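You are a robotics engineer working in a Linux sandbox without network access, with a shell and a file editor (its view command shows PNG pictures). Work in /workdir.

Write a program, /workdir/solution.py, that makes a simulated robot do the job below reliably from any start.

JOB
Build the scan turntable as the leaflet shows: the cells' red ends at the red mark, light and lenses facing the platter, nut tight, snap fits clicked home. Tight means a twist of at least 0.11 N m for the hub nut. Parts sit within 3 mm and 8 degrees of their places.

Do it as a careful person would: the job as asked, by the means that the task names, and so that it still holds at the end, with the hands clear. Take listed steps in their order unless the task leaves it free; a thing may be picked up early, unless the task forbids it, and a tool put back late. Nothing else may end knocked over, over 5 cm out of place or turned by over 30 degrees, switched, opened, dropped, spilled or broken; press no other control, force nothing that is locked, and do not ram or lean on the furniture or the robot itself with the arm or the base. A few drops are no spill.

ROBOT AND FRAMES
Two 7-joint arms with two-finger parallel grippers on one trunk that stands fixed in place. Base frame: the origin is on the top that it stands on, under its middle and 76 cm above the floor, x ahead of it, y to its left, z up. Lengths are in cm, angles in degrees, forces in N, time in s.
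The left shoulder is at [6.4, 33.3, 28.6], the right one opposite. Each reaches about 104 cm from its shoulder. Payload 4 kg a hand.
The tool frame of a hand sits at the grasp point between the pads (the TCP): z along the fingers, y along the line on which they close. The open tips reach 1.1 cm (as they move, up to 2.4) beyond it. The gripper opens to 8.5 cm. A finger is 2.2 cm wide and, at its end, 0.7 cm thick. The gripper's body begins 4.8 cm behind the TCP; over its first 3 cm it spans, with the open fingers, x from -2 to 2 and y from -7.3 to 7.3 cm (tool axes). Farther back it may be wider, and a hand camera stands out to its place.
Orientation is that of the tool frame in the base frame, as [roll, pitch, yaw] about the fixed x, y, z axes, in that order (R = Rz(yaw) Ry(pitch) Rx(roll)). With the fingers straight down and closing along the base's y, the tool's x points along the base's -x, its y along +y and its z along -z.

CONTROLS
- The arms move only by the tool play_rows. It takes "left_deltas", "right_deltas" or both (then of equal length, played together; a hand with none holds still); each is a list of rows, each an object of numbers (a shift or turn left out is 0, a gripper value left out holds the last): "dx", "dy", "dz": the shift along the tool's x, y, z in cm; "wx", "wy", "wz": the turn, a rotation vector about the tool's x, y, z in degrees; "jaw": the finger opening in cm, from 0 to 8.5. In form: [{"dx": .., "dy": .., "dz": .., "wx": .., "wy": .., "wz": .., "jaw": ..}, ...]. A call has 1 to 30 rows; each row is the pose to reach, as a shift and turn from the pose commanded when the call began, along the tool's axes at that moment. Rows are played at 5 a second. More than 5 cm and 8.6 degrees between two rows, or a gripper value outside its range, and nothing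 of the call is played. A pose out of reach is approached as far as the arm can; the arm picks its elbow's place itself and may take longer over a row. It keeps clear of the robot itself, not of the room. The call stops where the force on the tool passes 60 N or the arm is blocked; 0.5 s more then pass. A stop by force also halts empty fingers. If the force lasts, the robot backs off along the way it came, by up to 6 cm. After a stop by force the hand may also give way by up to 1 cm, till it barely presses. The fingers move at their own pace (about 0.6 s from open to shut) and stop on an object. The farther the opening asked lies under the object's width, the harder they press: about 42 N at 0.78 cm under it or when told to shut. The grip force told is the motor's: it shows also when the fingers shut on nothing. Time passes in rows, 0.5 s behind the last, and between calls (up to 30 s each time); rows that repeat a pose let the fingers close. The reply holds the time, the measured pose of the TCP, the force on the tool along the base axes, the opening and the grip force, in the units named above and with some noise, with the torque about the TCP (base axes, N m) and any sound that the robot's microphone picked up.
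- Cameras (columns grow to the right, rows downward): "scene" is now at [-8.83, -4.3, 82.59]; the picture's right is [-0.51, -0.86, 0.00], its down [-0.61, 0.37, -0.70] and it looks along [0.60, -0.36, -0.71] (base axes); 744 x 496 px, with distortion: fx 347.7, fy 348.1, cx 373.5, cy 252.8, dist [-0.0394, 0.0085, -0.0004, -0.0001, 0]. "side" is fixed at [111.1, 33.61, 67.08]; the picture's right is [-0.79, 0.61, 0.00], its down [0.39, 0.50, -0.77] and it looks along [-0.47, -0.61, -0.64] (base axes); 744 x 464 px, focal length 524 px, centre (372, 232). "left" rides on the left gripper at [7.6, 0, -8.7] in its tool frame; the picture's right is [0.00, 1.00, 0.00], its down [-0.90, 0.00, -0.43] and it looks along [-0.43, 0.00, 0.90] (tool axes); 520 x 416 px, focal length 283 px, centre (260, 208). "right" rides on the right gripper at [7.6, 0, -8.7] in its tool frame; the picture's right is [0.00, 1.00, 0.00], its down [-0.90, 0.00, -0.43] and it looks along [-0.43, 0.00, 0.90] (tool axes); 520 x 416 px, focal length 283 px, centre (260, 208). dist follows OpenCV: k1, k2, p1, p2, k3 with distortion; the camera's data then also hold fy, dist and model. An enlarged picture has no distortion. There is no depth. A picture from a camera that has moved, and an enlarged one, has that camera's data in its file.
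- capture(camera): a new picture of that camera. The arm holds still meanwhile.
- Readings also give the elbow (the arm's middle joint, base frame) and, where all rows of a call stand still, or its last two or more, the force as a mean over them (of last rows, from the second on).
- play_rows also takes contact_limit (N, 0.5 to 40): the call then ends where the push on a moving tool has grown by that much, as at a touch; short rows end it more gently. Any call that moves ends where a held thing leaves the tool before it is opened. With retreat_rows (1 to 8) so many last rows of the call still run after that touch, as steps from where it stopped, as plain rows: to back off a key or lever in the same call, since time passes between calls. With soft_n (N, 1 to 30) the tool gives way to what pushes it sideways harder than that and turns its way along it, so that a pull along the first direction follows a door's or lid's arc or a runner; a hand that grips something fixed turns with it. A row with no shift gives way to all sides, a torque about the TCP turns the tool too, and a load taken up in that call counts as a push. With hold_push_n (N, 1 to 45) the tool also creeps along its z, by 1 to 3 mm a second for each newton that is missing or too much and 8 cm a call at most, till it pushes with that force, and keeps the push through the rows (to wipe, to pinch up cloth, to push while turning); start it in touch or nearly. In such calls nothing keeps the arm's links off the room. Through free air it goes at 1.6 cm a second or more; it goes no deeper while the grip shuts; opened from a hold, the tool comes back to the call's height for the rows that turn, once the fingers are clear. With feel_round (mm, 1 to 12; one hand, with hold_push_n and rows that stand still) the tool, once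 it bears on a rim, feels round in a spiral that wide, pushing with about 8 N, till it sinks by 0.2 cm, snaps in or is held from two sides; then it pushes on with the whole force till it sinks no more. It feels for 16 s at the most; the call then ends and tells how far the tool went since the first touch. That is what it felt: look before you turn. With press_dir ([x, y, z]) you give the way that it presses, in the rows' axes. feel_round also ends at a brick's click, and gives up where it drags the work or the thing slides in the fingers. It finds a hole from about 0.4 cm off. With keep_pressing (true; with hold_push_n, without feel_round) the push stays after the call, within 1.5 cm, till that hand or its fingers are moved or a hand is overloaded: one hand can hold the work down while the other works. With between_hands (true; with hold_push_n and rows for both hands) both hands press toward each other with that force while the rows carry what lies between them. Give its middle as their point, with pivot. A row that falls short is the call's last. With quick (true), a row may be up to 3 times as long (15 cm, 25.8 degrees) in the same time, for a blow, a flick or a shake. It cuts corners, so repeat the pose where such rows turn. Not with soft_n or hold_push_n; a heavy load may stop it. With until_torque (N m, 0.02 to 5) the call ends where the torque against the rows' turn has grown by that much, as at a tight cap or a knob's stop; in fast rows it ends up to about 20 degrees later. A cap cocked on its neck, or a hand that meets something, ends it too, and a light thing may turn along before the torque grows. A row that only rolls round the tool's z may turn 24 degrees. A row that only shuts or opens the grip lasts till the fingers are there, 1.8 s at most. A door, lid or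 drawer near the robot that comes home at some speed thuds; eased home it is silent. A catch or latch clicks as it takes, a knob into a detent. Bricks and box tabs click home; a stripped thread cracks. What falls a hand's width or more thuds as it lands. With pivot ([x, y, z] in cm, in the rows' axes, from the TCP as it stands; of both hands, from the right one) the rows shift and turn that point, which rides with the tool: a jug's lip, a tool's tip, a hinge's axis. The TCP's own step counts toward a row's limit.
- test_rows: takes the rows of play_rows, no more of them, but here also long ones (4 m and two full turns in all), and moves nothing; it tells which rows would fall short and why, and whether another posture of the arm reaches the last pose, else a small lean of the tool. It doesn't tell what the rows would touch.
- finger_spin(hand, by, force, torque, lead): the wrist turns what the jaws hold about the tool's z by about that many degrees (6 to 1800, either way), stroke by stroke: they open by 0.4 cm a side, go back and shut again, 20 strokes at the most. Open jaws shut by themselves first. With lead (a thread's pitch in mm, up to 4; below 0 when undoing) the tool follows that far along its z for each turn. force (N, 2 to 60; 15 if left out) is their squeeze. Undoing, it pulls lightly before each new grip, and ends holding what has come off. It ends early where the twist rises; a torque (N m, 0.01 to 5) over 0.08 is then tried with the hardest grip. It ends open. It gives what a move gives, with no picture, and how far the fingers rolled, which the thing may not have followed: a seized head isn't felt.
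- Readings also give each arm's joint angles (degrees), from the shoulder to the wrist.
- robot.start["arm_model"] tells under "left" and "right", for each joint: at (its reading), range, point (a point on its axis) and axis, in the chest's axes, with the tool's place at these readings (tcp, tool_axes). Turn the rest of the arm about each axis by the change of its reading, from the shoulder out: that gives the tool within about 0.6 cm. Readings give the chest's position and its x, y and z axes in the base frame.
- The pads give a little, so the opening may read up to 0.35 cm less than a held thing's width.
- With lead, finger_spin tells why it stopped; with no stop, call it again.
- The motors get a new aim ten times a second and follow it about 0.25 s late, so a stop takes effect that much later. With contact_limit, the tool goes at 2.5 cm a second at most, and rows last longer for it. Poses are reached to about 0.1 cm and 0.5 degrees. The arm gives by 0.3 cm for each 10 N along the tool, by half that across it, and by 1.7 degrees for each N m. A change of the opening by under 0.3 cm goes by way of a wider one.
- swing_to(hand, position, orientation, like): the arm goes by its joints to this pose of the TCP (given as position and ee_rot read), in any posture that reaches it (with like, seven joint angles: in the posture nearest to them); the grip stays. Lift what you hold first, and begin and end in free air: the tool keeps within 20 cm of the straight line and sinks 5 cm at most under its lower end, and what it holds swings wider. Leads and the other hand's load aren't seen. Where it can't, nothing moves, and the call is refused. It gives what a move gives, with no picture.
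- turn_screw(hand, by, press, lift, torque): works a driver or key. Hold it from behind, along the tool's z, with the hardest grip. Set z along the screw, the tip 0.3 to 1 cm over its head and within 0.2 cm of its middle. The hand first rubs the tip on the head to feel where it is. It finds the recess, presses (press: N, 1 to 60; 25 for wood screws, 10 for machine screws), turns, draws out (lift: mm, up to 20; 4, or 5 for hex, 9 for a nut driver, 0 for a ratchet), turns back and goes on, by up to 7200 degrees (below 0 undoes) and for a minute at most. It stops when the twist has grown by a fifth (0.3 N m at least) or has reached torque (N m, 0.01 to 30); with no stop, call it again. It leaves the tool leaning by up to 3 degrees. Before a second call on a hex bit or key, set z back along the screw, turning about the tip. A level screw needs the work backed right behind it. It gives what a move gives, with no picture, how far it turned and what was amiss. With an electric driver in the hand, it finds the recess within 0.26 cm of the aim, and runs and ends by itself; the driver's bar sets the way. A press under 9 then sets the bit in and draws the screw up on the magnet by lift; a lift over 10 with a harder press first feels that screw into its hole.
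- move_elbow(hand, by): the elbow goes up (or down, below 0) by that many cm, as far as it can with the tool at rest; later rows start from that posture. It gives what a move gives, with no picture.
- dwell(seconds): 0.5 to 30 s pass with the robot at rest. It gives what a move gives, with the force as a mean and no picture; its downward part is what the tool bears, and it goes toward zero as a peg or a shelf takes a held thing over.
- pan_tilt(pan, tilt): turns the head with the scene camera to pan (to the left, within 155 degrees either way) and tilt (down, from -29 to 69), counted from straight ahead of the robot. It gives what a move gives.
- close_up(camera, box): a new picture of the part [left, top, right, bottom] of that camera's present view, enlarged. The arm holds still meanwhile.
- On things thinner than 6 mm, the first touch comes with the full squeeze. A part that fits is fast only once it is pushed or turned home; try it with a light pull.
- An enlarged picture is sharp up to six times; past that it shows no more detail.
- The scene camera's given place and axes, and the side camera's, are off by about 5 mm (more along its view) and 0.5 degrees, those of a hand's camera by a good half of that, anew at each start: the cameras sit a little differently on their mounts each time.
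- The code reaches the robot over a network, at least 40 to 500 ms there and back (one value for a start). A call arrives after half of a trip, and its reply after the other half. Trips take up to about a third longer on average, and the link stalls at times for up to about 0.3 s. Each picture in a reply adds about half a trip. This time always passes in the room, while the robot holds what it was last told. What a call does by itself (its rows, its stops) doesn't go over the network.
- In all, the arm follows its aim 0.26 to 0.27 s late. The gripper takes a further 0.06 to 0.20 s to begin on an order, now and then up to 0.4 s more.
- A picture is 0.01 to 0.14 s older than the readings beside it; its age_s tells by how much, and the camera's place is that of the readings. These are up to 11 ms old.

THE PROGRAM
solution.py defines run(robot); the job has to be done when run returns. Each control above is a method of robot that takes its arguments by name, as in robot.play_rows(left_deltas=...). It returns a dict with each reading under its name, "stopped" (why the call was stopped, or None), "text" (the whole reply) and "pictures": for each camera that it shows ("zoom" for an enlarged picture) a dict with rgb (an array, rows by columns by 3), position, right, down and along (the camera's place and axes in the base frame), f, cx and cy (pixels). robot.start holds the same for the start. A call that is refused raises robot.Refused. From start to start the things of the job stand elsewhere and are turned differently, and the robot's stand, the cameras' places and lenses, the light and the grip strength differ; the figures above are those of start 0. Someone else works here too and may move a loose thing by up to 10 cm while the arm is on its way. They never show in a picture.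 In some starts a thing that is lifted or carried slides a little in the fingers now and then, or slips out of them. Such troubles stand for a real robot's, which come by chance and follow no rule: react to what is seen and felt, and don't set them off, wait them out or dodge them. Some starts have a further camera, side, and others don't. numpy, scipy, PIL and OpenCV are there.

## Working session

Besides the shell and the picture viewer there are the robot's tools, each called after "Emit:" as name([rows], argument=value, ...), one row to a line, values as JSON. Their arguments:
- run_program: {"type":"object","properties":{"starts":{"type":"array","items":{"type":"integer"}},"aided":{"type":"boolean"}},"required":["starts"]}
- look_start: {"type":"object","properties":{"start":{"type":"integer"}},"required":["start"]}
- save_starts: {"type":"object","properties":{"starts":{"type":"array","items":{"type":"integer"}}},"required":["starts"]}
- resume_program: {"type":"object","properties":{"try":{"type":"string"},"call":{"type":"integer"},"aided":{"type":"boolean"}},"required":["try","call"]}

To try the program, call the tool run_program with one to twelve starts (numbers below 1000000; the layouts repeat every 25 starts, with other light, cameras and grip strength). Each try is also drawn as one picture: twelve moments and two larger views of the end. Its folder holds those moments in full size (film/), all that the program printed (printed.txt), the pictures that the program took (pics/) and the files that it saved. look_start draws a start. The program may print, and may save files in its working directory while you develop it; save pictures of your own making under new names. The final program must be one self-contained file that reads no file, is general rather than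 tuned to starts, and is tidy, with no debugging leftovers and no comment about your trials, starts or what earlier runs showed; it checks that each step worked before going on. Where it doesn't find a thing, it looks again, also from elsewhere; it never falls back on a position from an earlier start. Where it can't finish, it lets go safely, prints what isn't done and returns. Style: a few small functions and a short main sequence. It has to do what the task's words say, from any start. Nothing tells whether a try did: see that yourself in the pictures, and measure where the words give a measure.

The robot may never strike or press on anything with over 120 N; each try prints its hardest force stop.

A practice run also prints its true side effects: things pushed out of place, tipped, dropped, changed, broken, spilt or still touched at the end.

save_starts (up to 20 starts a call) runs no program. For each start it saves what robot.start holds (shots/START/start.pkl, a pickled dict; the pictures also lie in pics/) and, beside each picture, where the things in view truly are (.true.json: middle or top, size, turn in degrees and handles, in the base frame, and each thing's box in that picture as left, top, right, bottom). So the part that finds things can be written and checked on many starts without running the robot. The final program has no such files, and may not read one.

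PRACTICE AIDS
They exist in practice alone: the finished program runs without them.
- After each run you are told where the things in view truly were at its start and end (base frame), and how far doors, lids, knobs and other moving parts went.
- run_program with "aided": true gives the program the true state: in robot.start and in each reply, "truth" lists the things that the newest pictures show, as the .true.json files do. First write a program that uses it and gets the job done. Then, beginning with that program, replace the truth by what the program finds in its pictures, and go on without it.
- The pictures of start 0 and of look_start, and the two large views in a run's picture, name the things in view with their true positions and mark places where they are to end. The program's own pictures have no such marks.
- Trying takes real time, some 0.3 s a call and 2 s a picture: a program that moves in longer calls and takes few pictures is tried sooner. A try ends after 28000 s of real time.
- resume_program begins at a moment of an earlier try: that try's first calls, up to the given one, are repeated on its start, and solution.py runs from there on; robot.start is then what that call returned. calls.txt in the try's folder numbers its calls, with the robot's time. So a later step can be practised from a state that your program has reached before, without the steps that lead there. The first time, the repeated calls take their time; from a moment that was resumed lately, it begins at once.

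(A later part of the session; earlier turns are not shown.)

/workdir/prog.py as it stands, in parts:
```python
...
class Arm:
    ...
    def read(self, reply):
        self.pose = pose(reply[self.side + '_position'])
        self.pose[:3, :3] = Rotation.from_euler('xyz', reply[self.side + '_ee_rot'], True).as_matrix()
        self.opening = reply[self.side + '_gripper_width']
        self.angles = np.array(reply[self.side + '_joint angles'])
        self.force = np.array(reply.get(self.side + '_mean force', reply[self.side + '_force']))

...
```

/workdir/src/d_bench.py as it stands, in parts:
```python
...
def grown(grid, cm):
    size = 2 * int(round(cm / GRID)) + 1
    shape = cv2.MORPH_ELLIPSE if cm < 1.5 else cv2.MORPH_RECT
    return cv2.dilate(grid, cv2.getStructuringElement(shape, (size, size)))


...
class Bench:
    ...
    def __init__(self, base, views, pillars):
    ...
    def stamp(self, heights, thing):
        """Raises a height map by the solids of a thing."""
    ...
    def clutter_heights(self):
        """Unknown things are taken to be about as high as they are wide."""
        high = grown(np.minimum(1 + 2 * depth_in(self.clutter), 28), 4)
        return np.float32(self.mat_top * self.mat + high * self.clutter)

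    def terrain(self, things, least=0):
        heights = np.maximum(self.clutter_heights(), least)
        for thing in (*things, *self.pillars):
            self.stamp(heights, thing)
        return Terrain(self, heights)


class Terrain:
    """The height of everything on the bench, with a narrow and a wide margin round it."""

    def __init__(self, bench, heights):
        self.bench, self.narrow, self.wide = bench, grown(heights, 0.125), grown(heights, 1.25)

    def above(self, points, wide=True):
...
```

```bash
cd /workdir; cat src/e_arm.py src/f_plan.py
```

```text
# ---------------------------------------------------------------- the arm

UPPER_ARM, FOREARM, HAND = 42.1, 31.4, 31.0
NEAREST, FARTHEST = 26.5, 72.3
WIDE_OPEN = 8.5


class Arm:
    """One arm. Rows count from the pose last commanded, which is kept track of as the aim."""

    def __init__(self, robot, side):
        self.robot, self.side, self.sign = robot, side, 1 if side == 'right' else -1
        self.shoulder = np.add(robot.start['chest position'], (6, -33 * self.sign, 0))
        self.camera, self.heard = Camera(), []
        self.read(robot.start)
        self.aim = self.pose

    def read(self, reply):
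        self.pose = pose(reply[self.side + '_position'])
        self.pose[:3, :3] = Rotation.from_euler('xyz', reply[self.side + '_ee_rot'], True).as_matrix()
        self.opening = reply[self.side + '_gripper_width']
        self.angles = np.array(reply[self.side + '_joint angles'])
        self.force = np.array(reply.get(self.side + '_mean force', reply[self.side + '_force']))

    def call(self, control, **arguments):
        try:
            reply = getattr(self.robot, control)(**arguments)
        except self.robot.Refused as refusal:
            raise Setback(f'{control} was refused: {refusal}') from None
        self.heard += re.findall(r'\b(snap|pop)', ' '.join(re.findall('heard.*', reply['text'])))
        if self.side + '_position' in reply:
            self.read(reply)
        return reply

    def act(self, control, **arguments):
        """A control that moves this hand in its own way."""
        reply = self.call(control, hand=self.side, **arguments)
        self.aim = self.pose
        return reply

    # -- postures, with the elbow up

    def joints(self, T):
        """For one pose or many: the wrist's distance from the shoulder, and the joint angles."""
        x, y, height = np.moveaxis(T[..., :3, 3] - HAND * T[..., :3, 2] - self.shoulder, -1, 0)
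        out, heading = np.hypot(x, y), np.arctan2(y, x)
        far = np.hypot(out, height)
        bend = np.arccos(np.clip((far ** 2 - UPPER_ARM ** 2 - FOREARM ** 2)
                                 / (2 * UPPER_ARM * FOREARM), -1, 1))
        lean = np.arctan2(out, height) - np.arctan2(FOREARM * np.sin(bend),
                                                    UPPER_ARM + FOREARM * np.cos(bend))
        forearm = Rotation.from_euler('ZY', np.stack([heading, lean + bend], -1)).as_matrix()
        R = np.swapaxes(forearm, -1, -2) @ T[..., :3, :3]
        return far, np.degrees([self.sign * heading, lean, 0 * lean, bend,
                                -self.sign * np.arctan2(R[..., 1, 2], R[..., 0, 2]),
                                np.arccos(np.clip(R[..., 2, 2], -1, 1)),
                                -self.sign * np.arctan2(-R[..., 2, 1], R[..., 2, 0])])

    def strain(self, T):
        """How awkward these poses are for the arm; infinite for those out of its reach."""
        far, (_, lean, _, _, twist, flex, roll) = self.joints(T)
        easy = ((NEAREST < far) & (far < FARTHEST) & (lean > -25) & (10 < flex) & (flex < 112)
                & (abs(twist) < 95) & (abs(roll) < 160))
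        return np.where(easy, 0.03 * abs(roll) + 0.3 * np.maximum(abs(roll) - 135, 0)
                        + 4 * np.maximum(abs(far - 49.5) - 21, 0), np.inf)

    def posture(self, T):
        """A pose as the wrist's reach, heading and height, and the tool's lean and roll."""
        x, y, height = T[:3, 3] - HAND * T[:3, 2] - self.shoulder
        heading = np.degrees(np.arctan2(y, x))
        tool = spin(-heading) @ T
        lean = swing(-UP, tool[:3, 2])
        upright = pose(turn=-lean) @ tool
        roll = np.degrees(np.arctan2(-upright[0, 1], upright[1, 1]))
        likely = 180 + self.sign * self.joints(T)[1][6]
        return np.array([np.hypot(x, y), heading, height, *lean[:2],
                         likely + (roll - likely + 180) % 360 - 180])

    def pose_of(self, posture, lift=0):
        out, heading, height, *lean, roll = posture
        height += lift
        out = min(out, np.sqrt(max((FARTHEST + 0.4) ** 2 - height ** 2, 1)))
        return (pose(self.shoulder) @ spin(heading) @ pose((out, 0, height), (*lean, 0))
                @ spin(roll) @ DOWN @ shift(z=HAND))

    # -- moves

    def play(self, poses, jaw=None, **options):
        """Goes through these poses; returns why it stopped early, or None."""
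        for first in range(0, len(poses), 30):
            start, batch = self.aim, poses[first:first + 30]
            steps = [inv(start) @ T for T in batch]
            rows = [dict(zip(('dx', 'dy', 'dz', 'wx', 'wy', 'wz'),
                             map(float, (*step[:3, 3], *rotvec(step)))),
                         **({} if jaw is None else {'jaw': float(jaw)})) for step in steps]
            stopped = self.call('play_rows', **{self.side + '_deltas': rows}, **options)['stopped']
            if stopped or 'hold_push_n' in options or norm((self.pose - batch[-1])[:3, 3]) > 0.6:
                self.aim = self.pose
            else:
                trust = 0.7 if norm(steps[-1][:3, 3]) > 8 else 0.3
                self.aim = between(batch[-1], self.pose, trust * (norm(self.force) < 2.5))
            if stopped and 'left the tool' in stopped:
                raise Setback('it slipped out of the fingers')
            if stopped:
                return stopped
        return None

    def line(self, T, step=2.0, **options):
        return self.play(straight(self.aim, T, step), **options)

    def settle(self, T):
        """Goes to a pose near by, and corrects until the tool is truly there."""
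        self.line(T, 1)
        for _ in range(5):
            if norm((self.pose - T)[:2, 3]) > 0.04:
                self.play([T])

    def jaws(self, opening):
        self.play([self.aim] * 2, jaw=opening)

    def push(self, force, **options):
        """Presses straight down."""
        self.play([self.aim] * 5, hold_push_n=force, press_dir=list(-self.aim[2, :3]), **options)

    def swing_to(self, T):
        turn = Rotation.from_matrix(T[:3, :3]).as_euler('xyz', True)
        self.act('swing_to', position=T[:3, 3].tolist(), orientation=turn.tolist(),
                 like=self.joints(T)[1].tolist())

    def travel(self, goal, terrain, load=None, jaw=None):
        """Goes round the shoulder to the goal, as low as the terrain lets the hand and its load."""
        points = hand(*[round(self.opening, 1)] * 2 if load else (0, WIDE_OPEN)).cloud
        if load:
            points = np.vstack([points, apply(inv(self.pose), load.cloud[::3])])
        start, end = self.posture(self.aim), self.posture(goal)
        way = end - start
        tilt = norm(way[3:5])
        length = norm(way[[0, 2]]) + np.radians(abs(way[1]) * (end[0] + 20) + tilt * HAND)
        count = int(max(length / (2.5 if load else 3.5), (abs(way[1] + way[5]) + tilt) / 7.5)) + 1
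        postures = np.linspace(start, end, count + 1)
        lifts = [max(0, 1.5 - terrain.above(apply(self.pose_of(p), points))) for p in postures]
        lifts = ndimage.maximum_filter(lifts, 3)
        lifts = np.minimum(np.maximum.accumulate(lifts), np.maximum.accumulate(lifts[::-1])[::-1])
        route = [self.pose_of(posture, lift) for posture, lift in zip(postures, lifts)]
        rise = straight(self.aim, route[0], 1.2 if load else 3) + route[:1]
        across = [T for a, b in zip(route, route[1:]) for T in straight(a, b, 4.8)]
        if self.play(rise + across + route[-1:] + straight(route[-1], goal, 2), jaw=jaw):
            raise Setback('the arm was stopped on its way')
        if abs(self.angles[2]) > 25:
            self.act('move_elbow', by=25)
            self.line(goal)

    def picture(self, point=None, radius=0):
        """A view of what lies within the radius round a point, or of all that the camera sees."""
        whole = View(self.robot.start['pictures'][self.side], self.camera, self.pose, self.opening)
        box = np.r_[0, 0, whole.size]
        if point is not None:
            half = np.round(np.clip(radius * whole.scale(point), 36, 200) / 4) * np.array([5, 4])
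            middle = np.clip(np.round(whole.project(point)), half, whole.size - half)
            box = np.r_[middle - half, middle + half]
        reply = self.call('close_up', camera=self.side, box=[int(edge) for edge in box])
        return View(reply['pictures']['zoom'], self.camera, self.pose, self.opening)
# ---------------------------------------------------------------- choosing a grip

STEEPEST = 63


class Hand:
    """The room that the hand takes while its fingers go from an opening to a width."""

    def __init__(self, width, opening):
        end, inner, outer = tip(width), width / 2 + 0.1, opening / 2
        finger = [box(2.2, (inner, outer + 0.7), (end - 1.9, end), 'black'),
                  box(2.3, (inner, outer + 1.35), (end - 3.3, end - 1.9), 'black')]
        link = Solid(rectangle(4.4, (inner, 7.6), -4.8),
                     rectangle(3, (inner, outer + 2.2), end - 3.3), 'black')
        self.fingers = Model(finger + moved(finger, spin(180)), 0.3)
        self.links = Model([link, link.moved(spin(180)), box(4.4, 8, (-5, end - 4.4), 'black')], 0.5)
        self.body = Model([box(4, 14.6, (-8, -4.8), 'black'), box((0, 10.5), 10, (-13, -6.8), 'black'),
                           cylinder(9.4, (-36, -7.5), 'black', corners=8)], 1.3)
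        self.cloud = np.vstack([self.fingers.cloud[::6], self.links.cloud[::4], self.body.cloud])

    def clears(self, T, terrain):
        return (terrain.above(apply(T, self.fingers.cloud), wide=False) > 0.12
                and terrain.above(apply(T, self.links.cloud), wide=False) > 0.3
                and terrain.above(apply(T, self.body.cloud)) > 1)

    def spares(self, points):
        """Whether these points, in the tool's frame, all lie outside the hand."""
        return not any(model.holds(points).any() for model in (self.fingers, self.links, self.body))


hand = functools.lru_cache(None)(Hand)


@dataclass
class Grip:
    tool: np.ndarray            # in the frame of the part
    hold: Hold
    opening: float
    cost: float

    @property
    def hand(self):
        return hand(self.hold.width, self.opening)


@functools.lru_cache(None)
def grips_of(kind):
    """The ways to take a part, from all round each of its holds; the surest first."""
    grips = []
    for hold, flip, lean, aside, shallow, tight in itertools.product(
            kind.holds, (0, 180)[:1 + kind.folds % 2], range(-180, 180, 10), (0, -0.5, 0.5),
            (0, 0.5, 1), (0, 1)):
        depth = np.interp(shallow, (0, 1), hold.depth[::-1])
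        tool = (pose(hold.point) @ spin(hold.turn + flip) @ pitch(lean) @ DOWN
                @ shift(aside, 0, depth - tip(hold.width)))
        grips.append(Grip(tool, hold, hold.width + (0.7 if tight else 1.3),
                          12 * shallow + 18 * shallow ** 2 + 24 * abs(aside) + 14 * tight))
    return sorted(grips, key=lambda grip: grip.cost)


def likenesses(kind, T):
    """All the poses in which a part looks as it does in T; a round one has its y level first."""
    if kind.folds == ROUND:
        T = T @ spin(np.degrees(np.arctan2(T[2, 1], T[2, 0])))
    return np.array([T @ spin(360 * k / kind.folds) for k in range(kind.folds)])


def tilts(tools):
    return angle(tools[..., :3, 2], -UP)


def options(arm, poses, grips, steepest):
    """For each grip and each pose of the part, what it costs to hold it so."""
    tools = (poses @ np.array([grip.tool for grip in grips])[:, None]).reshape(-1, 4, 4)
    costs = np.where(tilts(tools) < steepest, tilts(tools), np.inf)
    i = np.isfinite(costs)
    if i.any():
        costs[i] += (arm.strain(tools[i]) + arm.strain(shift(z=4) @ tools[i])) / 2
    return costs.reshape(len(grips), -1)


@dataclass
class Plan:
    grip: Grip
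    start: np.ndarray
    goal: np.ndarray


def plan_move(arm, terrain, kind, grips, starts, goals, steepest=STEEPEST):
    """The easiest grip with which a part can be taken from one of the starts to one of the goals."""
    taking = options(arm, starts, grips, STEEPEST)
    leaving = 1.5 * options(arm, goals, grips, steepest)
    levers = [norm((starts[0, :3, :3] @ (grip.hold.point - kind.model.middle))[:2]) for grip in grips]
    own = np.array([grip.cost for grip in grips]) + 4 * np.array(levers)
    least, best, plan = own + taking.min(1) + leaving.min(1), np.inf, None

    def easiest(poses, costs, grip):
        return next((k for k in np.argsort(costs) if costs[k] < np.inf
                     and grip.hand.clears(poses[k] @ grip.tool, terrain)), None)

    for i in np.argsort(least):
        if least[i] >= best:
            break
        grip = grips[i]
        if grip.hand.spares(apply(inv(grip.tool), kind.model.cloud[::2])):
            start = easiest(starts, taking[i], grip)
            goal = None if start is None else easiest(goals, leaving[i], grip)
            if goal is not None and own[i] + taking[i, start] + leaving[i, goal] < best:
                best = own[i] + taking[i, start] + leaving[i, goal]
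                plan = Plan(grip, starts[start], goals[goal])
    return plan


def plan_respite(arm, terrain, part, grips):
    """A move to a free place within easy reach, where the part lies more as it will be needed."""
    kind, model = part.kind, part.kind.model
    rests = [kind.rests[0]] + [rest for rest in TUMBLED
                               if 45 < upset(kind, rest) < upset(kind, part.pose) - 45]
    for skew, rest, room in itertools.product((0, 15, -15), rests, (4, 2, 1)):
        lying = apply(rest, model.cloud - model.middle)
        places = terrain.free_places(norm(lying[:, :2]).max() + room)
        effort = (norm(places - part.middle) + 8 * np.maximum(
            abs(norm((places - arm.shoulder)[:, :2]) - 48) - 14, 0))
        effort[norm((places - part.middle)[:, :2]) < 3] = np.inf
        goals = [pose(place - lying[:, 2].min() * UP) @ spin(turn) @ rest @ shift(*-model.middle)
                 for place in places[np.argsort(effort)[:12:4]] for turn in range(0, 360, 15)]
        start = pose(part.middle) @ spin(skew) @ pose(-part.middle) @ part.pose
        plan = goals and plan_move(arm, terrain, kind, grips, likenesses(kind, start), np.array(goals))
        if plan:
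            return plan
    raise Setback('there is no way to take hold of it')


def plan_touch(arm, terrain, point, width, opening, leans=(0,)):
    """A pose that puts the finger tips on a point from above."""
    tools = np.array([pose(point) @ spin(turn) @ pitch(lean) @ DOWN @ shift(z=-tip(width))
                      for turn in range(0, 360, 15) for lean in leans])
    costs = tilts(tools) + arm.strain(tools)
    for i in np.argsort(costs):
        if costs[i] < np.inf and hand(width, opening).clears(shift(z=0.3) @ tools[i], terrain):
            return tools[i]
    raise Setback('there is no room for the hand')


@functools.lru_cache(None)
def outlooks(turn_step):
    """Camera poses all round a point, which they show in the part of the picture without fingers."""
    return np.array([spin(heading) @ pitch(tilt) @ spin(turn - heading) @ DOWN
                     for tilt in range(0, 61, 10) for heading in range(0, 360, 20 if tilt else 360)
                     for turn in range(0, 360, turn_step)])


def plan_look(arm, terrain, point, distance, tilt, earlier=(), turn_step=30, roll=None):
    """A pose of the tool from which the camera sees a point, at about that tilt from above and
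    from another side than the earlier views; with about that roll of the wrist, if one is given."""
    cameras = placed(terrain.bench.frame, point) @ outlooks(turn_step) @ shift(z=-distance)
    tools = cameras @ pose(turn=(-15, 0, 0)) @ inv(arm.camera.mount)
    rolls = arm.joints(tools)[1][6]
    costs = (arm.strain(tools) + abs(tilts(cameras) - tilt) + 0.15 * tilts(tools)
             + (0.06 * abs(rolls - arm.angles[6]) if roll is None else 0.5 * abs(rolls - roll)))
    for view in earlier:
        costs += np.maximum(50 - angle(cameras[:, :3, 2], point - view.eye), 0)
    for i in np.argsort(costs):
        sight = point + np.linspace(4, distance, 30)[:, None] * -cameras[i, :3, 2]
        if (costs[i] < np.inf and terrain.above(apply(tools[i], hand(0, WIDE_OPEN).cloud)) > 2.5
                and terrain.above(sight, wide=False) > -0.5):
            return tools[i]
    raise Setback('there is no way to see the place')
```

```bash
cd /workdir; cat src/g_job.py; cat harness.py; cat t10.py; cat dv.py; cat build.py
```

```text
# ---------------------------------------------------------------- the job

CLOSE_FIT = (0.5, 0.4, 0.3, 0.2, 0.15, 0.1, 0.07, 0.05)
TALLEST_PART = 15
TILES = [(x, -11) for x in range(-45, 46, 18)] + [(x, 11) for x in range(45, -46, -18)]
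MORE_TILES = [(x * (-1) ** row, y) for row, y in enumerate((-20, 0, 20)) for x in range(-54, 55, 18)]
PROBES = [(0, 0)] + [(radius * np.cos(a), radius * np.sin(a)) for radius, count in ((0.13, 5), (0.27, 9))
                     for a in np.arange(count) * 4 * np.pi / count]
NUT_TORQUE = 0.16


class Job:
    """The state of the work: the base, the parts found on the bench, and those fitted."""

    def __init__(self, robot):
        self.arms = [Arm(robot, side) for side in ('left', 'right')]
        self.arm = self.base = self.bench = None
        self.loose, self.fitted = [], []
        self.held = None        # the pose, in the tool's frame, of the part in the fingers

    def others(self, part=None):
        return [thing for thing in (self.base, *self.fitted, *self.loose) if thing is not part]

    def terrain(self, without=None):
        return self.bench.terrain(self.others(without))

    # -- looking

    def look(self, terrain, point, radius, distance, tilt, earlier=(), turn_step=30):
        self.arm.travel(plan_look(self.arm, terrain, point, distance, tilt, earlier, turn_step),
                        terrain)
        return self.arm.picture(point, radius)

    def overview(self, terrain, points, tilt=0):
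        """Views from high up of those of the points that the camera can be brought over."""
        views = []
        for point in points:
            with contextlib.suppress(Setback):
                views.append(self.look(terrain, point, 16, 40, tilt, turn_step=90))
        return views

    def tiles(self, places):
        return apply(self.bench.frame, [(x, y, 1) for x, y in places])

    def find_base(self):
        """Looks out with both hands; the arm that is nearer to the base will do the work."""
        views = []
        for heading in (0, 30, -30):
            for arm in sorted(self.arms, key=lambda arm: -abs(arm.pose[1, 3])):
                arm.line(shift(z=max(0, 38 - arm.pose[2, 3])) @ arm.aim, 4, jaw=WIDE_OPEN)
                arm.swing_to(arm.pose_of((38, heading, 44, 0, -12, 180)))
                views.append(arm.picture())
            guesses = [fit([view], guess, (1, 0.7, 0.5, 0.3, 0.2, 0.2), leeway=(2, 2, 0.1, .01, .01, 5))
                       for view in views[-2:] for point in spots(view, BASE, 2, [], 8)
                       for guess in search([view], BASE, turns_of(BASE), point, 8, [0.9], count=1)]
            self.base = max(guesses, key=lambda guess: guess.score, default=None)
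            if self.base and self.base.score > 0.45:
                break
        else:
            raise Setback('the base was not found')
        self.arm, idle = sorted(self.arms, key=lambda arm: norm(arm.shoulder - self.base.middle))
        idle.line(idle.pose_of((26, 0, 44, 0, 0, 180)), 4)
        return [view for view in views if view.camera is self.arm.camera]

    def map_bench(self, views):
        self.arm.camera.cast = colour_cast(views, self.base)
        self.bench = Bench(self.base, views,
                           [Thing(PILLAR, pose(arm.shoulder * [1, 1, 0])) for arm in self.arms])

    def survey(self):
        """Finds the base, sets the camera right on it, and finds the parts round it."""
        lookouts = self.find_base()
        self.map_bench(lookouts)
        terrain = self.bench.terrain([], TALLEST_PART)
        tiles = self.overview(terrain, self.tiles(TILES))
        self.calibrate(terrain, tiles)
        self.map_bench(lookouts + tiles)
        self.loose = identify(tiles, self.bench, [kind for kind, _ in STEPS], [self.base])
        self.bench.note(lookouts + tiles, self.others())

    def calibrate(self, terrain, tiles):
        """Fits the base's pose and the camera's mount to views of the base from all sides."""
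        views = []
        for x, roll in zip((6, -13, -4, 6, -13, -4), range(-135, 136, 54)):
            point = apply(self.base.pose, (x, 0, 1))
            self.arm.travel(plan_look(self.arm, terrain, point, 31, 30, views, roll=roll), terrain)
            views.append(self.arm.picture(point, 10))
        views += list(itertools.compress(tiles, shares(tiles, self.base, []) > 0.25))
        self.base = fit(views, self.base, (0.8, 0.6) + CLOSE_FIT + (0.05, 0.05),
                        leeway=(1, 1, 0.5, 0.01, 0.01, 3), camera=self.arm.camera)
        if self.base.score < 0.45:
            raise Setback('the base does not look as it should')

    def inspect(self, part):
        """Sees a part closely from two sides, and corrects its pose if it is there."""
        kind, views, others, terrain = part.kind, [], self.others(part), self.terrain()
        for _ in range(2):
            views.append(self.look(terrain, part.middle, kind.model.radius + 3,
                                   17 + 1.5 * kind.model.radius, 28, views))
        best = fit(views, part, CLOSE_FIT, others)
        heights = np.arange(0, max(self.terrain(part).height(part.middle), 1) + 0.6, 0.3).clip(0, 15)
        for enough, *ways in ((0.7, 1, 0), (0.58, len(kind.rests), 36), (0.45, 1, 180)):
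            if best.score < enough:
                guesses = search(views, kind, turns_of(kind, *ways), part.middle, 2, heights)
                best = max([best] + [fit(views, guess, CLOSE_FIT, others) for guess in guesses],
                           key=lambda thing: thing.score)
        if best.score < 0.4:
            return None
        part.pose, part.score = best.pose, best.score
        self.bench.note(views, self.others())
        return views

    def locate(self, part):
        """Close views of a part: where it was last seen, or else wherever it is to be found."""
        views = part.score and self.inspect(part)
        near = [part.middle * [1, 1, 0] + UP] * bool(part.score)
        for points, tilt in ((near, 0), (near, 30), (self.tiles(TILES), 0), (self.tiles(MORE_TILES), 20)):
            if not views:
                wide = self.overview(self.bench.terrain(self.others(part), TALLEST_PART), points, tilt)
                known = self.others(part)[1:]
                for guess in distinct(sightings(wide, self.bench, part.kind, known, True))[:3]:
                    if guess.score > 0.25 and not views:
                        part.pose = guess.pose
                        views = self.inspect(part)
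        if not views:
            part.score = 0
            raise Lost(f'the {part.kind.name} was not found')
        return views

    # -- handling

    def pick(self, part, plan, views):
        """Takes a part; returns a view of it in the fingers as it lay."""
        arm, grip, model = self.arm, plan.grip, part.kind.model
        goal = plan.start @ grip.tool
        back = shift(z=-self.standoff(part, grip))
        arm.travel(goal @ back, self.terrain(), jaw=grip.opening)
        above = arm.picture(part.middle, model.radius + 0.8)
        seen = fit(views + [above], part, CLOSE_FIT[-4:], self.others(part))
        if agreement(above, seen, self.others(part)) < 0.45 * part.score:
            raise Setback('it is no longer where it was')
        goal = pose(seen.middle - part.middle) @ goal
        arm.settle(goal @ back @ shift(z=0.5))
        if arm.line(goal, 0.4, contact_limit=4) and norm((arm.pose - goal)[:3, 3]) > 0.25:
            arm.line(goal @ back)
            raise Setback('the fingers met something on their way')
        arm.jaws(0)
        if abs(arm.opening + 0.1 - grip.hold.width) > 0.45:
            self.release(part, grip)
            raise Setback('the fingers did not close on it as they should')
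        self.held = pose((inv(arm.pose) @ goal)[:3, 3] * [1, 0, 1]) @ inv(grip.tool)
        return self.in_hand(part)

    def standoff(self, part, grip):
        """How far the hand backs off from a grip for its tips to be clear of the part."""
        points = apply(inv(grip.tool), part.kind.model.cloud)
        return tip(grip.hold.width) - points[abs(points[:, 0]) < 2, 2].min() + 1.2

    def in_hand(self, part):
        """The pose in the tool's frame in which the camera sees the held part."""
        arm = self.arm
        part.pose = arm.pose @ self.held
        view = arm.picture(part.middle, part.kind.model.radius + 0.8)
        seen = fit([view], part, CLOSE_FIT, leeway=(0.1, 0.02, 0.1, 0.3, 3, 0.3), axes=arm.pose)
        return Thing(part.kind, inv(arm.pose) @ seen.pose, seen.score)

    def carry(self, part, plan, before, height):
        """Brings the held part to that height over its goal, and allows for any slide."""
        arm = self.arm
        part.pose = arm.pose @ self.held
        arm.travel(shift(z=height) @ plan.goal @ inv(self.held), self.terrain(part), load=part)
        after = self.in_hand(part)
        distance, turn = misfit(after, before.pose)
        if distance > 0.08 or turn > 2:
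            self.held = after.pose @ inv(before.pose) @ self.held

    def insert(self, part, seat):
        """Feels the held part into its seat, trying round about if it does not go in at once."""
        arm, kind = self.arm, part.kind
        home = shift(z=kind.short) @ seat @ inv(self.held)
        over, mark = kind.entry - kind.short, len(arm.heard)
        for x, y in PROBES:
            arm.settle(shift(x, y, over + 0.35) @ home)
            over = self.sink(shift(x, y) @ home, gently=kind.short > 0)
            if over < 0.22 or 'snap' in arm.heard[mark:]:
                break
        else:
            raise Setback('it does not go into its seat')
        if not kind.short and 'snap' not in arm.heard[mark:]:
            arm.push(kind.snap or 4)
        part.fast = 'snap' in arm.heard[mark:]

    def sink(self, home, gently):
        """Lowers the tool while the part gives way; returns how far it stays over its home."""
        arm, before = self.arm, np.inf
        while 0.2 < (over := arm.pose[2, 3] - home[2, 3]) < before - 0.15:
            before = over
            touched = arm.line(shift(z=-over - 0.05) @ arm.aim, 0.15, contact_limit=3)
            if touched and not gently and arm.pose[2, 3] - home[2, 3] > 0.2:
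                before = arm.pose[2, 3] - home[2, 3]
                arm.push(5)
        return over

    def lay_down(self, part, plan):
        self.arm.line(shift(z=-0.5) @ plan.goal @ inv(self.held), 0.15, contact_limit=2.5)

    def release(self, part, grip):
        arm = self.arm
        if self.held is not None:
            part.pose, self.held = arm.pose @ self.held, None
        arm.jaws(grip.opening)
        arm.line(arm.aim @ shift(z=-self.standoff(part, grip)), 1)

    def move(self, part, seat, views):
        """Puts a part in its seat or, if no grip allows that, to a place from which one will."""
        arm, kind, terrain = self.arm, part.kind, self.terrain(part)
        direct = plan_move(arm, terrain, kind, grips_of(kind), likenesses(kind, part.pose),
                           likenesses(kind, seat), 31)
        plan = direct or plan_respite(arm, terrain, part, grips_of(kind))
        part.fast, before = False, self.pick(part, plan, views)
        try:
            self.carry(part, plan, before, kind.entry + 0.8 if direct else 1)
            self.insert(part, plan.goal) if direct else self.lay_down(part, plan)
        except Setback:
            self.recover(part, plan.grip)
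            raise
        self.release(part, plan.grip)

    def recover(self, part, grip):
        """After a mishap with a part in hand: sets it down safely, or notes where it fell."""
        arm = self.arm
        part.pose = arm.pose @ self.held
        try:
            arm.play([arm.aim] * 2)
            if abs(arm.opening - grip.hold.width) < 0.5:
                arm.line(shift(z=part.kind.entry + 1) @ arm.aim, 0.5)
                part.pose = arm.pose @ self.held
                plan = plan_respite(arm, self.terrain(part), part, [grip])
                arm.travel(shift(z=1) @ plan.goal @ inv(self.held), self.terrain(part), load=part)
                self.lay_down(part, plan)
        finally:
            part.pose, self.held = arm.pose @ self.held, None
            part.pose = shift(z=min(0, -self.terrain(part).above(part.cloud, wide=False))) @ part.pose
            self.release(part, grip)

    def press(self, part, seat):
        """Presses a part home from above with shut fingers."""
        arm, mark = self.arm, len(self.arm.heard)
        top = apply(placed(self.base.pose, seat[:3, 3]), part.kind.top)
        goal = plan_touch(arm, self.terrain(part), top, 0, 0, (0, 15, -15))
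        arm.travel(shift(z=2) @ goal, self.terrain(), jaw=0)
        arm.settle(shift(z=1.2) @ goal)
        arm.line(shift(z=-0.2) @ goal, 0.15, contact_limit=2)
        for force in (part.kind.snap, 2 * part.kind.snap):
            if 'snap' not in arm.heard[mark:]:
                arm.push(force)
        arm.line(shift(z=2) @ goal, 1)
        part.fast = 'snap' in arm.heard[mark:]

    def tighten(self, nut, seat):
        """Spins the nut down its thread until it bears the torque."""
        arm, hold = self.arm, NUT.holds[0]
        point = np.r_[seat[:2, 3], nut.pose[2, 3] + hold.point[2] - hold.depth[1]]
        goal = plan_touch(arm, self.terrain(nut), point, hold.width, hold.width + 1.3)
        arm.travel(shift(z=3) @ goal, self.terrain(), jaw=hold.width + 1.3)
        arm.settle(shift(z=1.8) @ goal)
        arm.line(goal, 0.4, contact_limit=4)
        arm.settle(goal)
        for _ in range(5):
            reply = arm.act('finger_spin', by=1080, force=20, torque=NUT_TORQUE, lead=1)
            nut.fast = bool(reply['stopped'])
            if nut.fast:
                break
        arm.jaws(hold.width + 1.3)
        arm.line(shift(z=3) @ arm.aim, 1)

    def build(self, kind, seat):
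        """One step of the leaflet: acts on what it sees, until the part is seated and fast."""
        seat = self.base.pose @ seat
        part = max((thing for thing in self.loose if thing.kind is kind),
                   key=lambda thing: thing.score, default=Thing(kind, shift(z=-50)))
        self.loose += [part] * (part not in self.loose)
        pressed = 0
        for _ in range(12):
            try:
                views = self.locate(part)
                aside, over = offset(part, seat)
                if aside or not -0.9 < over < 0.7 or pressed == 2:
                    pressed = 0
                    self.move(part, seat, views)
                elif kind is NUT and not part.fast:
                    self.tighten(part, seat)
                elif kind.snap and not (part.fast and over < 0.22):
                    pressed += 1
                    self.press(part, seat)
                elif over < 0.22:
                    self.loose.remove(part)
                    self.fitted.append(part)
                    return
                else:
                    self.move(part, seat, views)
            except Lost:
                raise
            except Setback as setback:
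                print(f'{kind.name}: {setback}; trying again')
        raise Setback(f'the {kind.name} could not be fitted')

    def clear_hands(self):
        if self.arm:
            with contextlib.suppress(Setback):
                self.arm.line(shift(z=max(0, 28 - self.arm.pose[2, 3])) @ self.arm.aim, 3)


def offset(part, seat):
    """Whether a part is off its seat sideways or askew, and how far it is over it."""
    step = part.middle - apply(seat, part.kind.model.middle)
    return norm(step[:2]) > 0.25 or misfit(part, seat)[1] > 6, step[2]


def distinct(things):
    """Leaves out the things that stand where an earlier one does."""
    return [thing for i, thing in enumerate(things)
            if all(norm(thing.middle - other.middle) > 2 for other in things[:i])]


def run(robot):
    job = Job(robot)
    try:
        job.survey()
        for kind, seat in STEPS:
            job.build(kind, seat)
        print('The turntable is built.')
    except Setback as setback:
        left = ', '.join(kind.name for kind, _ in STEPS[len(job.fitted):])
        print(f'Stopped, as {setback}. Not fitted: {left}.')
    job.clear_hands()
"""Development wrapper: runs prog.py and logs what it does (to log.txt in the run's folder)."""
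import os; os.environ['OPENBLAS_NUM_THREADS']='1'
import sys; sys.path.insert(0,'/workdir')
import pickle,time,re,importlib.util,shutil,traceback
import numpy as np, cv2
cv2.setNumThreads(1); np.set_printoptions(precision=2,suppress=True,linewidth=220)
shutil.copy('/workdir/prog.py','prog_used.py')
import prog as P
from prog import *
NAMES={'control card':CARD,'support roller':ROLLER,'thrust bush':BUSH,'dotted platter':PLATTER,'gear motor':MOTOR,'drive wheel':WHEEL,'battery cell':CELL,'battery cover':COVER,'speed knob':KNOB,'hub nut':NUT,'prop stage':STAGE,'camera mast':MAST,'fill light':LIGHT}
S=dict(job=None,t=0,calls=0,truth=[],pics=0,t0=time.time(),home=None); F=open('log.txt','w'); REC=open('rec.pkl','wb')
def log(*a): print(f"[{S['calls']} {S['t']:.0f}s]",*a,file=F,flush=True)
def rel(T): return inv(S['job'].base.pose)@T
def where(t):
    tr=[x for x in S['truth'] if NAMES.get(x['name']) is t.kind]
    e=min((t.middle-x['centre'] for x in tr),key=norm,default=None)
    return f"{t.kind.name} at {apply(inv(S['job'].base.pose),t.middle)} upset {upset(t.kind,t.pose):.1f} score {t.score:.2f}"+(f' err {e}' if e is not None else '')
def rec(tag,**k): pickle.dump((tag,k),REC); REC.flush()
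def pack(v): return dict(n=v.n,focal=v.focal,centre=v.centre,tool=v.tool,opening=v.opening,truth=v.truth)
def th(t): return (t.kind.name,t.pose.copy(),t.score)
class Proxy:
    def __init__(s,r): s.r=r; s.start=r.start; s.Refused=r.Refused
    def __getattr__(s,n):
        def f(**k):
            S['calls']+=1
            try: r=getattr(s.r,n)(**k)
            except s.Refused as e: log('   REFUSED',n,e); raise
            S['t']=r.get('t',S['t'])
            if r.get('pictures'): S['truth']=r.get('truth') or []
            notes=[l for l in r['text'].split('\n') if l and not re.match(r'(t|left_\w+|right_\w+|left_joint angles|right_joint angles|(left|right)_mean force|chest \w+|head pan, tilt):|(left|right) joints allow',l)]
            if n!='close_up' and notes: log('     ',n,' | '.join(x[:330 if n=='finger_spin' else 110] for x in notes))
            elif 'heard' in r['text']: log('      close_up',r['text'][:200])
            return r
        return f
def wrap(owner,name,after,before=None):
    f=getattr(owner,name)
    def g(*a,**k):
        if before: before(*a,**k)
        try: r=f(*a,**k)
        except Setback as e:
            if not getattr(e,'logged',0): log('  SETBACK in',name,e); e.logged=1
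            raise
        if after: after(r,*a,**k)
        return r
    setattr(owner,name,g)
def pic(v,arm,*a,**k):
    v.n=S['calls']; v.opening=arm.opening; v.truth=S['truth']; S['last']=v; S['views']=S.get('views',[])[-40:]+[v]
wrap(Arm,'picture',pic)
def surveyed(r,j):
    C=inv(MOUNT)@j.arm.camera.mount
    log('base',j.base.pose[:3,3],rotvec(j.base.pose),f'{j.base.score:.2f}','mount',C[:3,3],rotvec(C),'cast',j.arm.camera.cast,j.arm.side,f'cpu {time.process_time():.0f}')
    log('loose',' '.join(f'{t.kind.name.split()[-1]}({p[0]:.0f},{p[1]:.0f}){t.score:.2f}' for t in j.loose for p in [apply(inv(j.base.pose),t.middle)]))
    rec('survey',views=[pack(v) for v in S['views'] if v.camera is j.arm.camera],base=j.base.pose,mount=j.arm.camera.mount,cast=j.arm.camera.cast,side=j.arm.side,loose=[th(t) for t in j.loose])
wrap(Job,'survey',surveyed)
def insp0(j,p): S['guess']=th(p)
def insp(r,j,p):
    log('  inspect',where(p) if r else 'NOT SEEN',*([f'moved {norm(p.pose[:3,3]-S["guess"][1][:3,3]):.2f}'] if r else []))
    rec('inspect',views=[pack(v) for v in S['views'][-2:]],guess=S['guess'],part=th(p),ok=bool(r),others=[th(t) for t in j.others(p)],mount=j.arm.camera.mount)
wrap(Job,'inspect',insp,insp0)
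def pick0(j,p,plan,views):
    g=plan.grip; log(f'  grip w {g.hold.width} open {g.opening:.1f} cost {g.cost:.0f} tilt {tilts(plan.start@g.tool):.0f}->{tilts(plan.goal@g.tool):.0f} goal',rel(plan.goal)[:3,3],'tool',g.tool[:3,3])
    rec('plan',start=plan.start,goal=plan.goal,tool=g.tool,width=g.hold.width,opening=g.opening,clutter=np.packbits(j.bench.clutter))
def picked(r,j,p,plan,views): log(f'  picked opening {j.arm.opening:.2f} q',j.arm.angles.round()); rec('above',views=[pack(S['views'][-2])],part=th(p))
wrap(Job,'pick',picked,pick0)
def inhand(r,j,p):
    E=Thing(p.kind,j.held); log('  in hand: seen-held',r.middle-E.middle,rotvec(r.pose@inv(j.held)),f'score {r.score:.2f}',where(p).partition('err')[2])
    rec('hand',views=[pack(S['last'])],part=th(p),held=j.held,seen=th(r))
wrap(Job,'in_hand',inhand)
wrap(Job,'sink',lambda r,j,home,gently:log(f'  sink over {r:.2f} aside',(j.arm.pose-home)[:2,3],'F',j.arm.force))
wrap(Job,'insert',lambda r,j,p,seat:log('  inserted',rel(j.arm.pose@j.held)[:3,3]-rel(seat)[:3,3],'fast',p.fast,'F',j.arm.force))
wrap(Job,'press',lambda r,j,p,seat:log('  pressed fast',p.fast))
wrap(Job,'tighten',lambda r,j,p,seat:log('  tightened fast',p.fast))
wrap(Job,'move',None); wrap(Job,'locate',None); wrap(Job,'recover',lambda r,j,p,g:log('  recovered',where(p)))
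def built(r,j,kind,seat):
    p=j.fitted[-1]; log('DONE',kind.name,apply(inv(j.base.pose),p.middle)-apply(seat,kind.model.middle),f'{misfit(p,j.base.pose@seat)[1]:.1f}deg score {p.score:.2f} cpu {time.process_time():.0f} real {time.time()-S["t0"]:.0f}')
wrap(Job,'build',built,lambda j,kind,seat:log('==',kind.name))
wrap(Job,'__init__',lambda r,j,robot:S.update(job=j))
def run(robot):
    try: P.run(Proxy(robot))
    except Exception: log(traceback.format_exc()); raise
    j=S['job']; log('END',len(j.fitted))
    if j.bench:
        T=j.terrain(); vs=[]
        for _ in range(2): vs.append(j.look(T,apply(j.base.pose,(-2,0,5)),17,45,45,vs))
        cv2.imwrite('end.png',np.hstack([v.rgb for v in vs])[...,::-1]); rec('end',views=[pack(v) for v in vs],fitted=[th(t) for t in j.fitted])
from dv import *
class R: start=pickle.load(open('/workdir/shots/2/start.pkl','rb'))
KIND={k.name:k for k,_ in STEPS}
for s in map(int,sys.argv[1:]):
    V,B=load(s); cam=V[2].camera; V=[v for v in V if v.camera is cam]
    Bp,cam.mount,cam.cast,found=pickle.load(open(f'data/found{s}.pkl','rb')); j=Job(R); j.base=Thing(BASE,Bp); j.arm=j.arms[int(B[0,0]>0)]; j.arm.camera=cam
    j.map_bench(V); j.loose=[Thing(KIND[n],p,sc) for n,p,sc in found]
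    for t in j.loose:
        if upset(t.kind,t.pose)<9:
            z=t.pose[:3,2]; t.pose=pose(t.middle)@pose(turn=swing(z,UP if t.kind.rests[0][2,2]>.5 else z*[1,1,0]))@pose(-t.middle)@t.pose
            t.pose=shift(z=j.bench.floor(t.middle)+(.1 if t.kind is ROLLER else 0)-t.cloud[:,2].min())@t.pose
    j.bench.note(V,j.others()); out=[]; t0=time.time()
    for kind,seat in STEPS:
        p=next((t for t in j.loose if t.kind is kind),None)
        if p is None: out.append('MISSING'); continue
        seat=Bp@seat; o=kind.name.split()[-1][:4]
        for k in range(3):
            T=j.terrain(p)
            try: plan_look(j.arm,j.terrain(),p.middle,17+1.5*kind.model.radius,28)
            except Setback: o+=' NOLOOK'
            d=plan_move(j.arm,T,kind,grips_of(kind),likenesses(kind,p.pose),likenesses(kind,seat),31)
            try: pl=d or plan_respite(j.arm,T,p,grips_of(kind))
            except Setback: o+=' FAIL'; break
            g=pl.grip; o+=f"{'' if d else '*'}({tilts(pl.start@g.tool):.0f},{tilts(pl.goal@g.tool):.0f}{f',c{g.cost:.0f}' if g.cost else ''})"; p.pose=pl.goal
            if d: break
        p.pose=seat if kind is not NUT else shift(z=-.65)@seat; j.loose.remove(p); j.fitted.append(p); out.append(o)
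    print(s,f'{time.time()-t0:.0f}s',' '.join(out))
import os; os.environ['OPENBLAS_NUM_THREADS']='1'
import pickle,time,sys
from prog import *
import prog
from mos import mosaic
from tab2 import base_of, truth
np.set_printoptions(precision=2,suppress=True,linewidth=200)
cv2.setNumThreads(1)
NAMES={'control card':CARD,'support roller':ROLLER,'thrust bush':BUSH,'dotted platter':PLATTER,'gear motor':MOTOR,'drive wheel':WHEEL,'battery cell':CELL,'battery cover':COVER,'speed knob':KNOB,'hub nut':NUT,'prop stage':STAGE,'camera mast':MAST,'fill light':LIGHT}
LAY=[2,3,4,5,6,8,10,13,14,16,17,21,22,23]
def load(s):
    S=pickle.load(open(f'/workdir/data/survey{s}.pkl','rb')); cams={k:Camera() for k in('left','right')}
    n,o,yaw,_=base_of(s%25)
    return [View(z,cams[z['side']],z['tool'],8.5) for z in S],pose([*o,2.1],[0,0,yaw])
def draw(view,things,k=1,crop=None):
    im=cv2.resize(view.rgb,None,fx=k,fy=k,interpolation=cv2.INTER_CUBIC).copy()
    for t in things:
        m=t.kind.model; i=m.edges_seen(apply(inv(t.pose),view.eye),1000); P=apply(t.pose,m.points[i]); P=P[view.shows(P)]
        for u,v in (view.project(P)+.5)*k-.5: cv2.circle(im,(int(round(u*4)),int(round(v*4))),3,(255,0,255),-1,cv2.LINE_AA,2)
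    if crop:
        u,v=(view.project(things[0].middle)*k).astype(int); im=cv2.getRectSubPix(im,(crop,crop),(int(u),int(v)))
    return im
import glob,sys
src='\n\n'.join(open(f).read().rstrip('\n')+'\n' for f in sorted(glob.glob('/workdir/src/[a-z]_*.py')))
open('/workdir/prog.py','w').write(src)
if 'final' in sys.argv: open('/workdir/solution.py','w').write(src)
print(len(src.splitlines()),'lines')
```

```bash
cd /workdir; python build.py; cat solution.py
```

```text
1586 lines
import sys; sys.path.insert(0,"/workdir")
from harness import run
```

Emit:
run_program(starts=[10,3], aided=true)

```text
start 10: the program ran to its end; ended at 40 s after 15 calls; force stops 0; side effects: none; picture: runs/022_start10/film.png
truly, at the start (base frame, cm): control card middle [31.6, -60.7, 2.6], turned 135.0 degrees; support roller middle [58.0, -39.6, 2.1], turned 45.0 degrees; support roller middle [62.2, -35.4, 2.1], turned 45.0 degrees; support roller middle [66.5, -31.1, 2.1], turned 45.0 degrees; thrust bush middle [47.0, -6.0, 0.5], turned -140.0 degrees; dotted platter middle [70.1, -4.5, 2.0], turned 152.0 degrees; gear motor middle [32.9, -34.1, 2.4], turned 8.0 degrees; drive wheel middle [32.4, -49.1, 1.8], turned 40.0 degrees; battery cell middle [61.0, -42.4, 1.6], turned 62.0 degrees; battery cell middle [49.2, -43.5, 1.9], turned 45.0 degrees; battery cover middle [21.9, -41.9, 2.2], turned -174.0 degrees; speed knob middle [23.9, -61.0, 1.1], turned 129.0 degrees; hub nut middle [74.0, -23.5, 1.9], turned 19.0 degrees; prop stage middle [81.2, -12.7, 2.6], turned -91.0 degrees; camera mast middle [78.4, 4.9, 7.6], turned -126.0 degrees; fill light middle [85.0, 9.9, 1.0], turned 164.0 degrees
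truly, at the end (base frame, cm): control card middle [31.6, -60.7, 2.6], turned 135.0 degrees; support roller middle [58.0, -39.6, 2.1], turned 45.0 degrees; support roller middle [62.2, -35.4, 2.1], turned 45.0 degrees; support roller middle [66.5, -31.1, 2.1], turned 45.0 degrees; thrust bush middle [47.0, -6.0, 0.5], turned -140.0 degrees; dotted platter middle [70.1, -4.5, 2.0], turned 152.0 degrees; gear motor middle [32.9, -34.1, 2.4], turned 8.0 degrees; drive wheel middle [32.4, -49.1, 1.8], turned 40.0 degrees; battery cell middle [61.0, -42.4, 1.6], turned 62.0 degrees; battery cell middle [49.2, -43.5, 1.9], turned 45.0 degrees; battery cover middle [21.9, -41.9, 2.2], turned -174.0 degrees; speed knob middle [23.9, -61.0, 1.1], turned 129.0 degrees; hub nut middle [74.0, -23.5, 1.9], turned 19.0 degrees; prop stage middle [81.2, -12.7, 2.6], turned -91.0 degrees; camera mast middle [78.4, 4.9, 7.6], turned -126.0 degrees; fill light middle [85.0, 9.9, 1.0], turned 164.0 degrees
Stopped, as there is no way to see the place. Not fitted: control card, cell, cell, cover, knob, motor, drive wheel, bush, roller, roller, roller, platter, nut, stage, mast, light, camera head.

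start 3: the program ran to its end; ended at 39 s after 13 calls; force stops 0; side effects: none; picture: runs/022_start3/film.png
truly, at the start (base frame, cm): control card middle [29.3, -68.8, 2.6], turned -147.0 degrees; support roller middle [54.5, -43.2, 2.1], turned 45.0 degrees; support roller middle [58.7, -38.9, 2.1], turned 45.0 degrees; support roller middle [62.9, -34.7, 2.1], turned 45.0 degrees; thrust bush middle [64.3, -40.6, 1.1], turned 90.0 degrees; dotted platter middle [66.4, -10.1, 2.0], turned 47.0 degrees; gear motor middle [27.7, -61.1, 2.4], turned 12.0 degrees; drive wheel middle [25.7, -35.6, 1.8], turned -49.0 degrees; battery cell middle [58.0, -45.3, 1.6], turned -126.0 degrees; battery cell middle [48.7, -46.6, 1.6], turned 70.0 degrees; battery cover middle [21.9, -44.4, 2.2], turned 12.0 degrees; speed knob middle [45.2, -52.8, 1.8], turned 69.0 degrees; hub nut middle [69.8, -22.6, 1.9], turned 45.0 degrees; prop stage middle [77.2, -23.6, 2.6], turned -77.0 degrees; camera mast middle [57.2, 6.0, 6.7], turned 54.0 degrees; fill light middle [82.8, -4.1, 1.9], turned -117.0 degrees
truly, at the end (base frame, cm): control card middle [29.3, -68.8, 2.6], turned -147.0 degrees; support roller middle [54.5, -43.2, 2.1], turned 45.0 degrees; support roller middle [58.7, -38.9, 2.1], turned 45.0 degrees; support roller middle [62.9, -34.7, 2.1], turned 45.0 degrees; thrust bush middle [64.3, -40.6, 1.1], turned 90.0 degrees; dotted platter middle [66.4, -10.1, 2.0], turned 47.0 degrees; gear motor middle [27.7, -61.1, 2.4], turned 12.0 degrees; drive wheel middle [25.7, -35.6, 1.8], turned -49.0 degrees; battery cell middle [58.0, -45.3, 1.6], turned -126.0 degrees; battery cell middle [48.7, -46.6, 1.6], turned 70.0 degrees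; battery cover middle [21.9, -44.4, 2.2], turned 12.0 degrees; speed knob middle [45.2, -52.8, 1.8], turned 69.0 degrees; hub nut middle [69.8, -22.6, 1.9], turned 45.0 degrees; prop stage middle [77.2, -23.6, 2.6], turned -77.0 degrees; camera mast middle [57.2, 6.0, 6.7], turned 54.0 degrees; fill light middle [82.8, -4.1, 1.9], turned -117.0 degrees
Stopped, as there is no way to see the place. Not fitted: control card, cell, cell, cover, knob, motor, drive wheel, bush, roller, roller, roller, platter, nut, stage, mast, light, camera head.
```

```bash
cd /workdir; python - <<'E'
import re
p='src/d_bench.py'; s=open(p).read()
s=s.replace('''        heights = np.maximum(self.clutter_heights(), least)
        for thing in (*things, *self.pillars):
            self.stamp(heights, thing)
        return Terrain(self, heights)
''','''        heights = self.clutter_heights()
        for thing in (*things, *self.pillars):
            self.stamp(heights, thing)
        return Terrain(self, heights, least)
''')
s=s.replace('''    def __init__(self, bench, heights):
        self.bench, self.narrow, self.wide = bench, grown(heights, 0.125), grown(heights, 1.25)
''','''    def __init__(self, bench, heights, least):
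        self.bench, self.narrow = bench, grown(heights, 0.125)
        self.wide = np.maximum(grown(heights, 1.25), least)
''')
open(p,'w').write(s)
E
python build.py; cat t8.py; cat runs/022_start10/log.txt
```

```text
1587 lines
from dv import *
ims=[];bad=[];lab=[]; stats={}
for s in map(int,sys.argv[1:]) if sys.argv[1:] else LAY:
    V,B=load(s); cam=V[2].camera; V=[v for v in V if v.camera is cam]; t0=time.time()
    base=fit([v for v in V if v.shows(apply(B,BASE.model.cloud)).mean()>.15],Thing(BASE,B),(.6,.5,.4,.3,.2,.15,.1,.1,.08),leeway=(1,1,.002,.01,.01,3),camera=cam)
    cam.cast=colour_cast(V,base)
    bench=Bench(base,V,[]); t1=time.time()
    things=identify(V[1:],bench,[k for k,_ in STEPS],[base]); t2=time.time()
    bench.note(V,[base]+things)
    out=[]
    for t in things:
        tr=[x for x in truth(s) if NAMES.get(x['name']) is t.kind]
        d=min([norm((t.middle-x['centre'])[:2]) for x in tr],default=0)
        if d>1 or t.score<.5: out.append(f"{t.kind.name.split()[-1][:4]} {t.score:.2f}"+(f" !{d:.0f}" if d>1 else ''))
        if d>1:
            v=min(V[1:],key=lambda v:norm(v.project(t.middle)-[260,208])); bad.append(draw(v,[t],1,130)); lab.append(f'{s} {t.kind.name}')
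            x=tr[0]['centre']; v=min(V[1:],key=lambda v:norm(v.project(x)-[260,208])); bad.append(cv2.getRectSubPix(v.rgb,(130,130),tuple(v.project(x)))); lab.append('true')
    print(s,f'{base.score:.2f} {t1-t0:.0f}+{t2-t1:.0f}s',len(things),cam.cast,' '.join(out),[k.name for k,_ in STEPS if [t.kind for t in things].count(k)<[q for q,_ in STEPS].count(k)])
    H=bench.terrain([base]+things).narrow; im=cv2.applyColorMap(np.uint8(np.sqrt(H/28).clip(0,1)*255),cv2.COLORMAP_TURBO)[...,::-1]; im[bench.table==0]//=2; im[~bench.seen]//=2
    ims.append(im[::-1])
    pickle.dump((base.pose,cam.mount,cam.cast,[(t.kind.name,t.pose,t.score) for t in things]),open(f'data/found{s}.pkl','wb'))
mosaic(ims[:6],3,'pics/h.png',.45)
if bad: mosaic(bad,10,f'pics/m{sys.argv[1]}.png',1,lab)
for k,v in sorted(stats.items()):
  if not k[1]: print(k,np.percentile(v,[3,50,97],axis=0).T.round(2).tolist())
[7 20s]   SETBACK in survey there is no way to see the place
[8 22s] END 0
[13 39s]       move_elbow right hand out of reach, approached as far as the arm can: row 1
```

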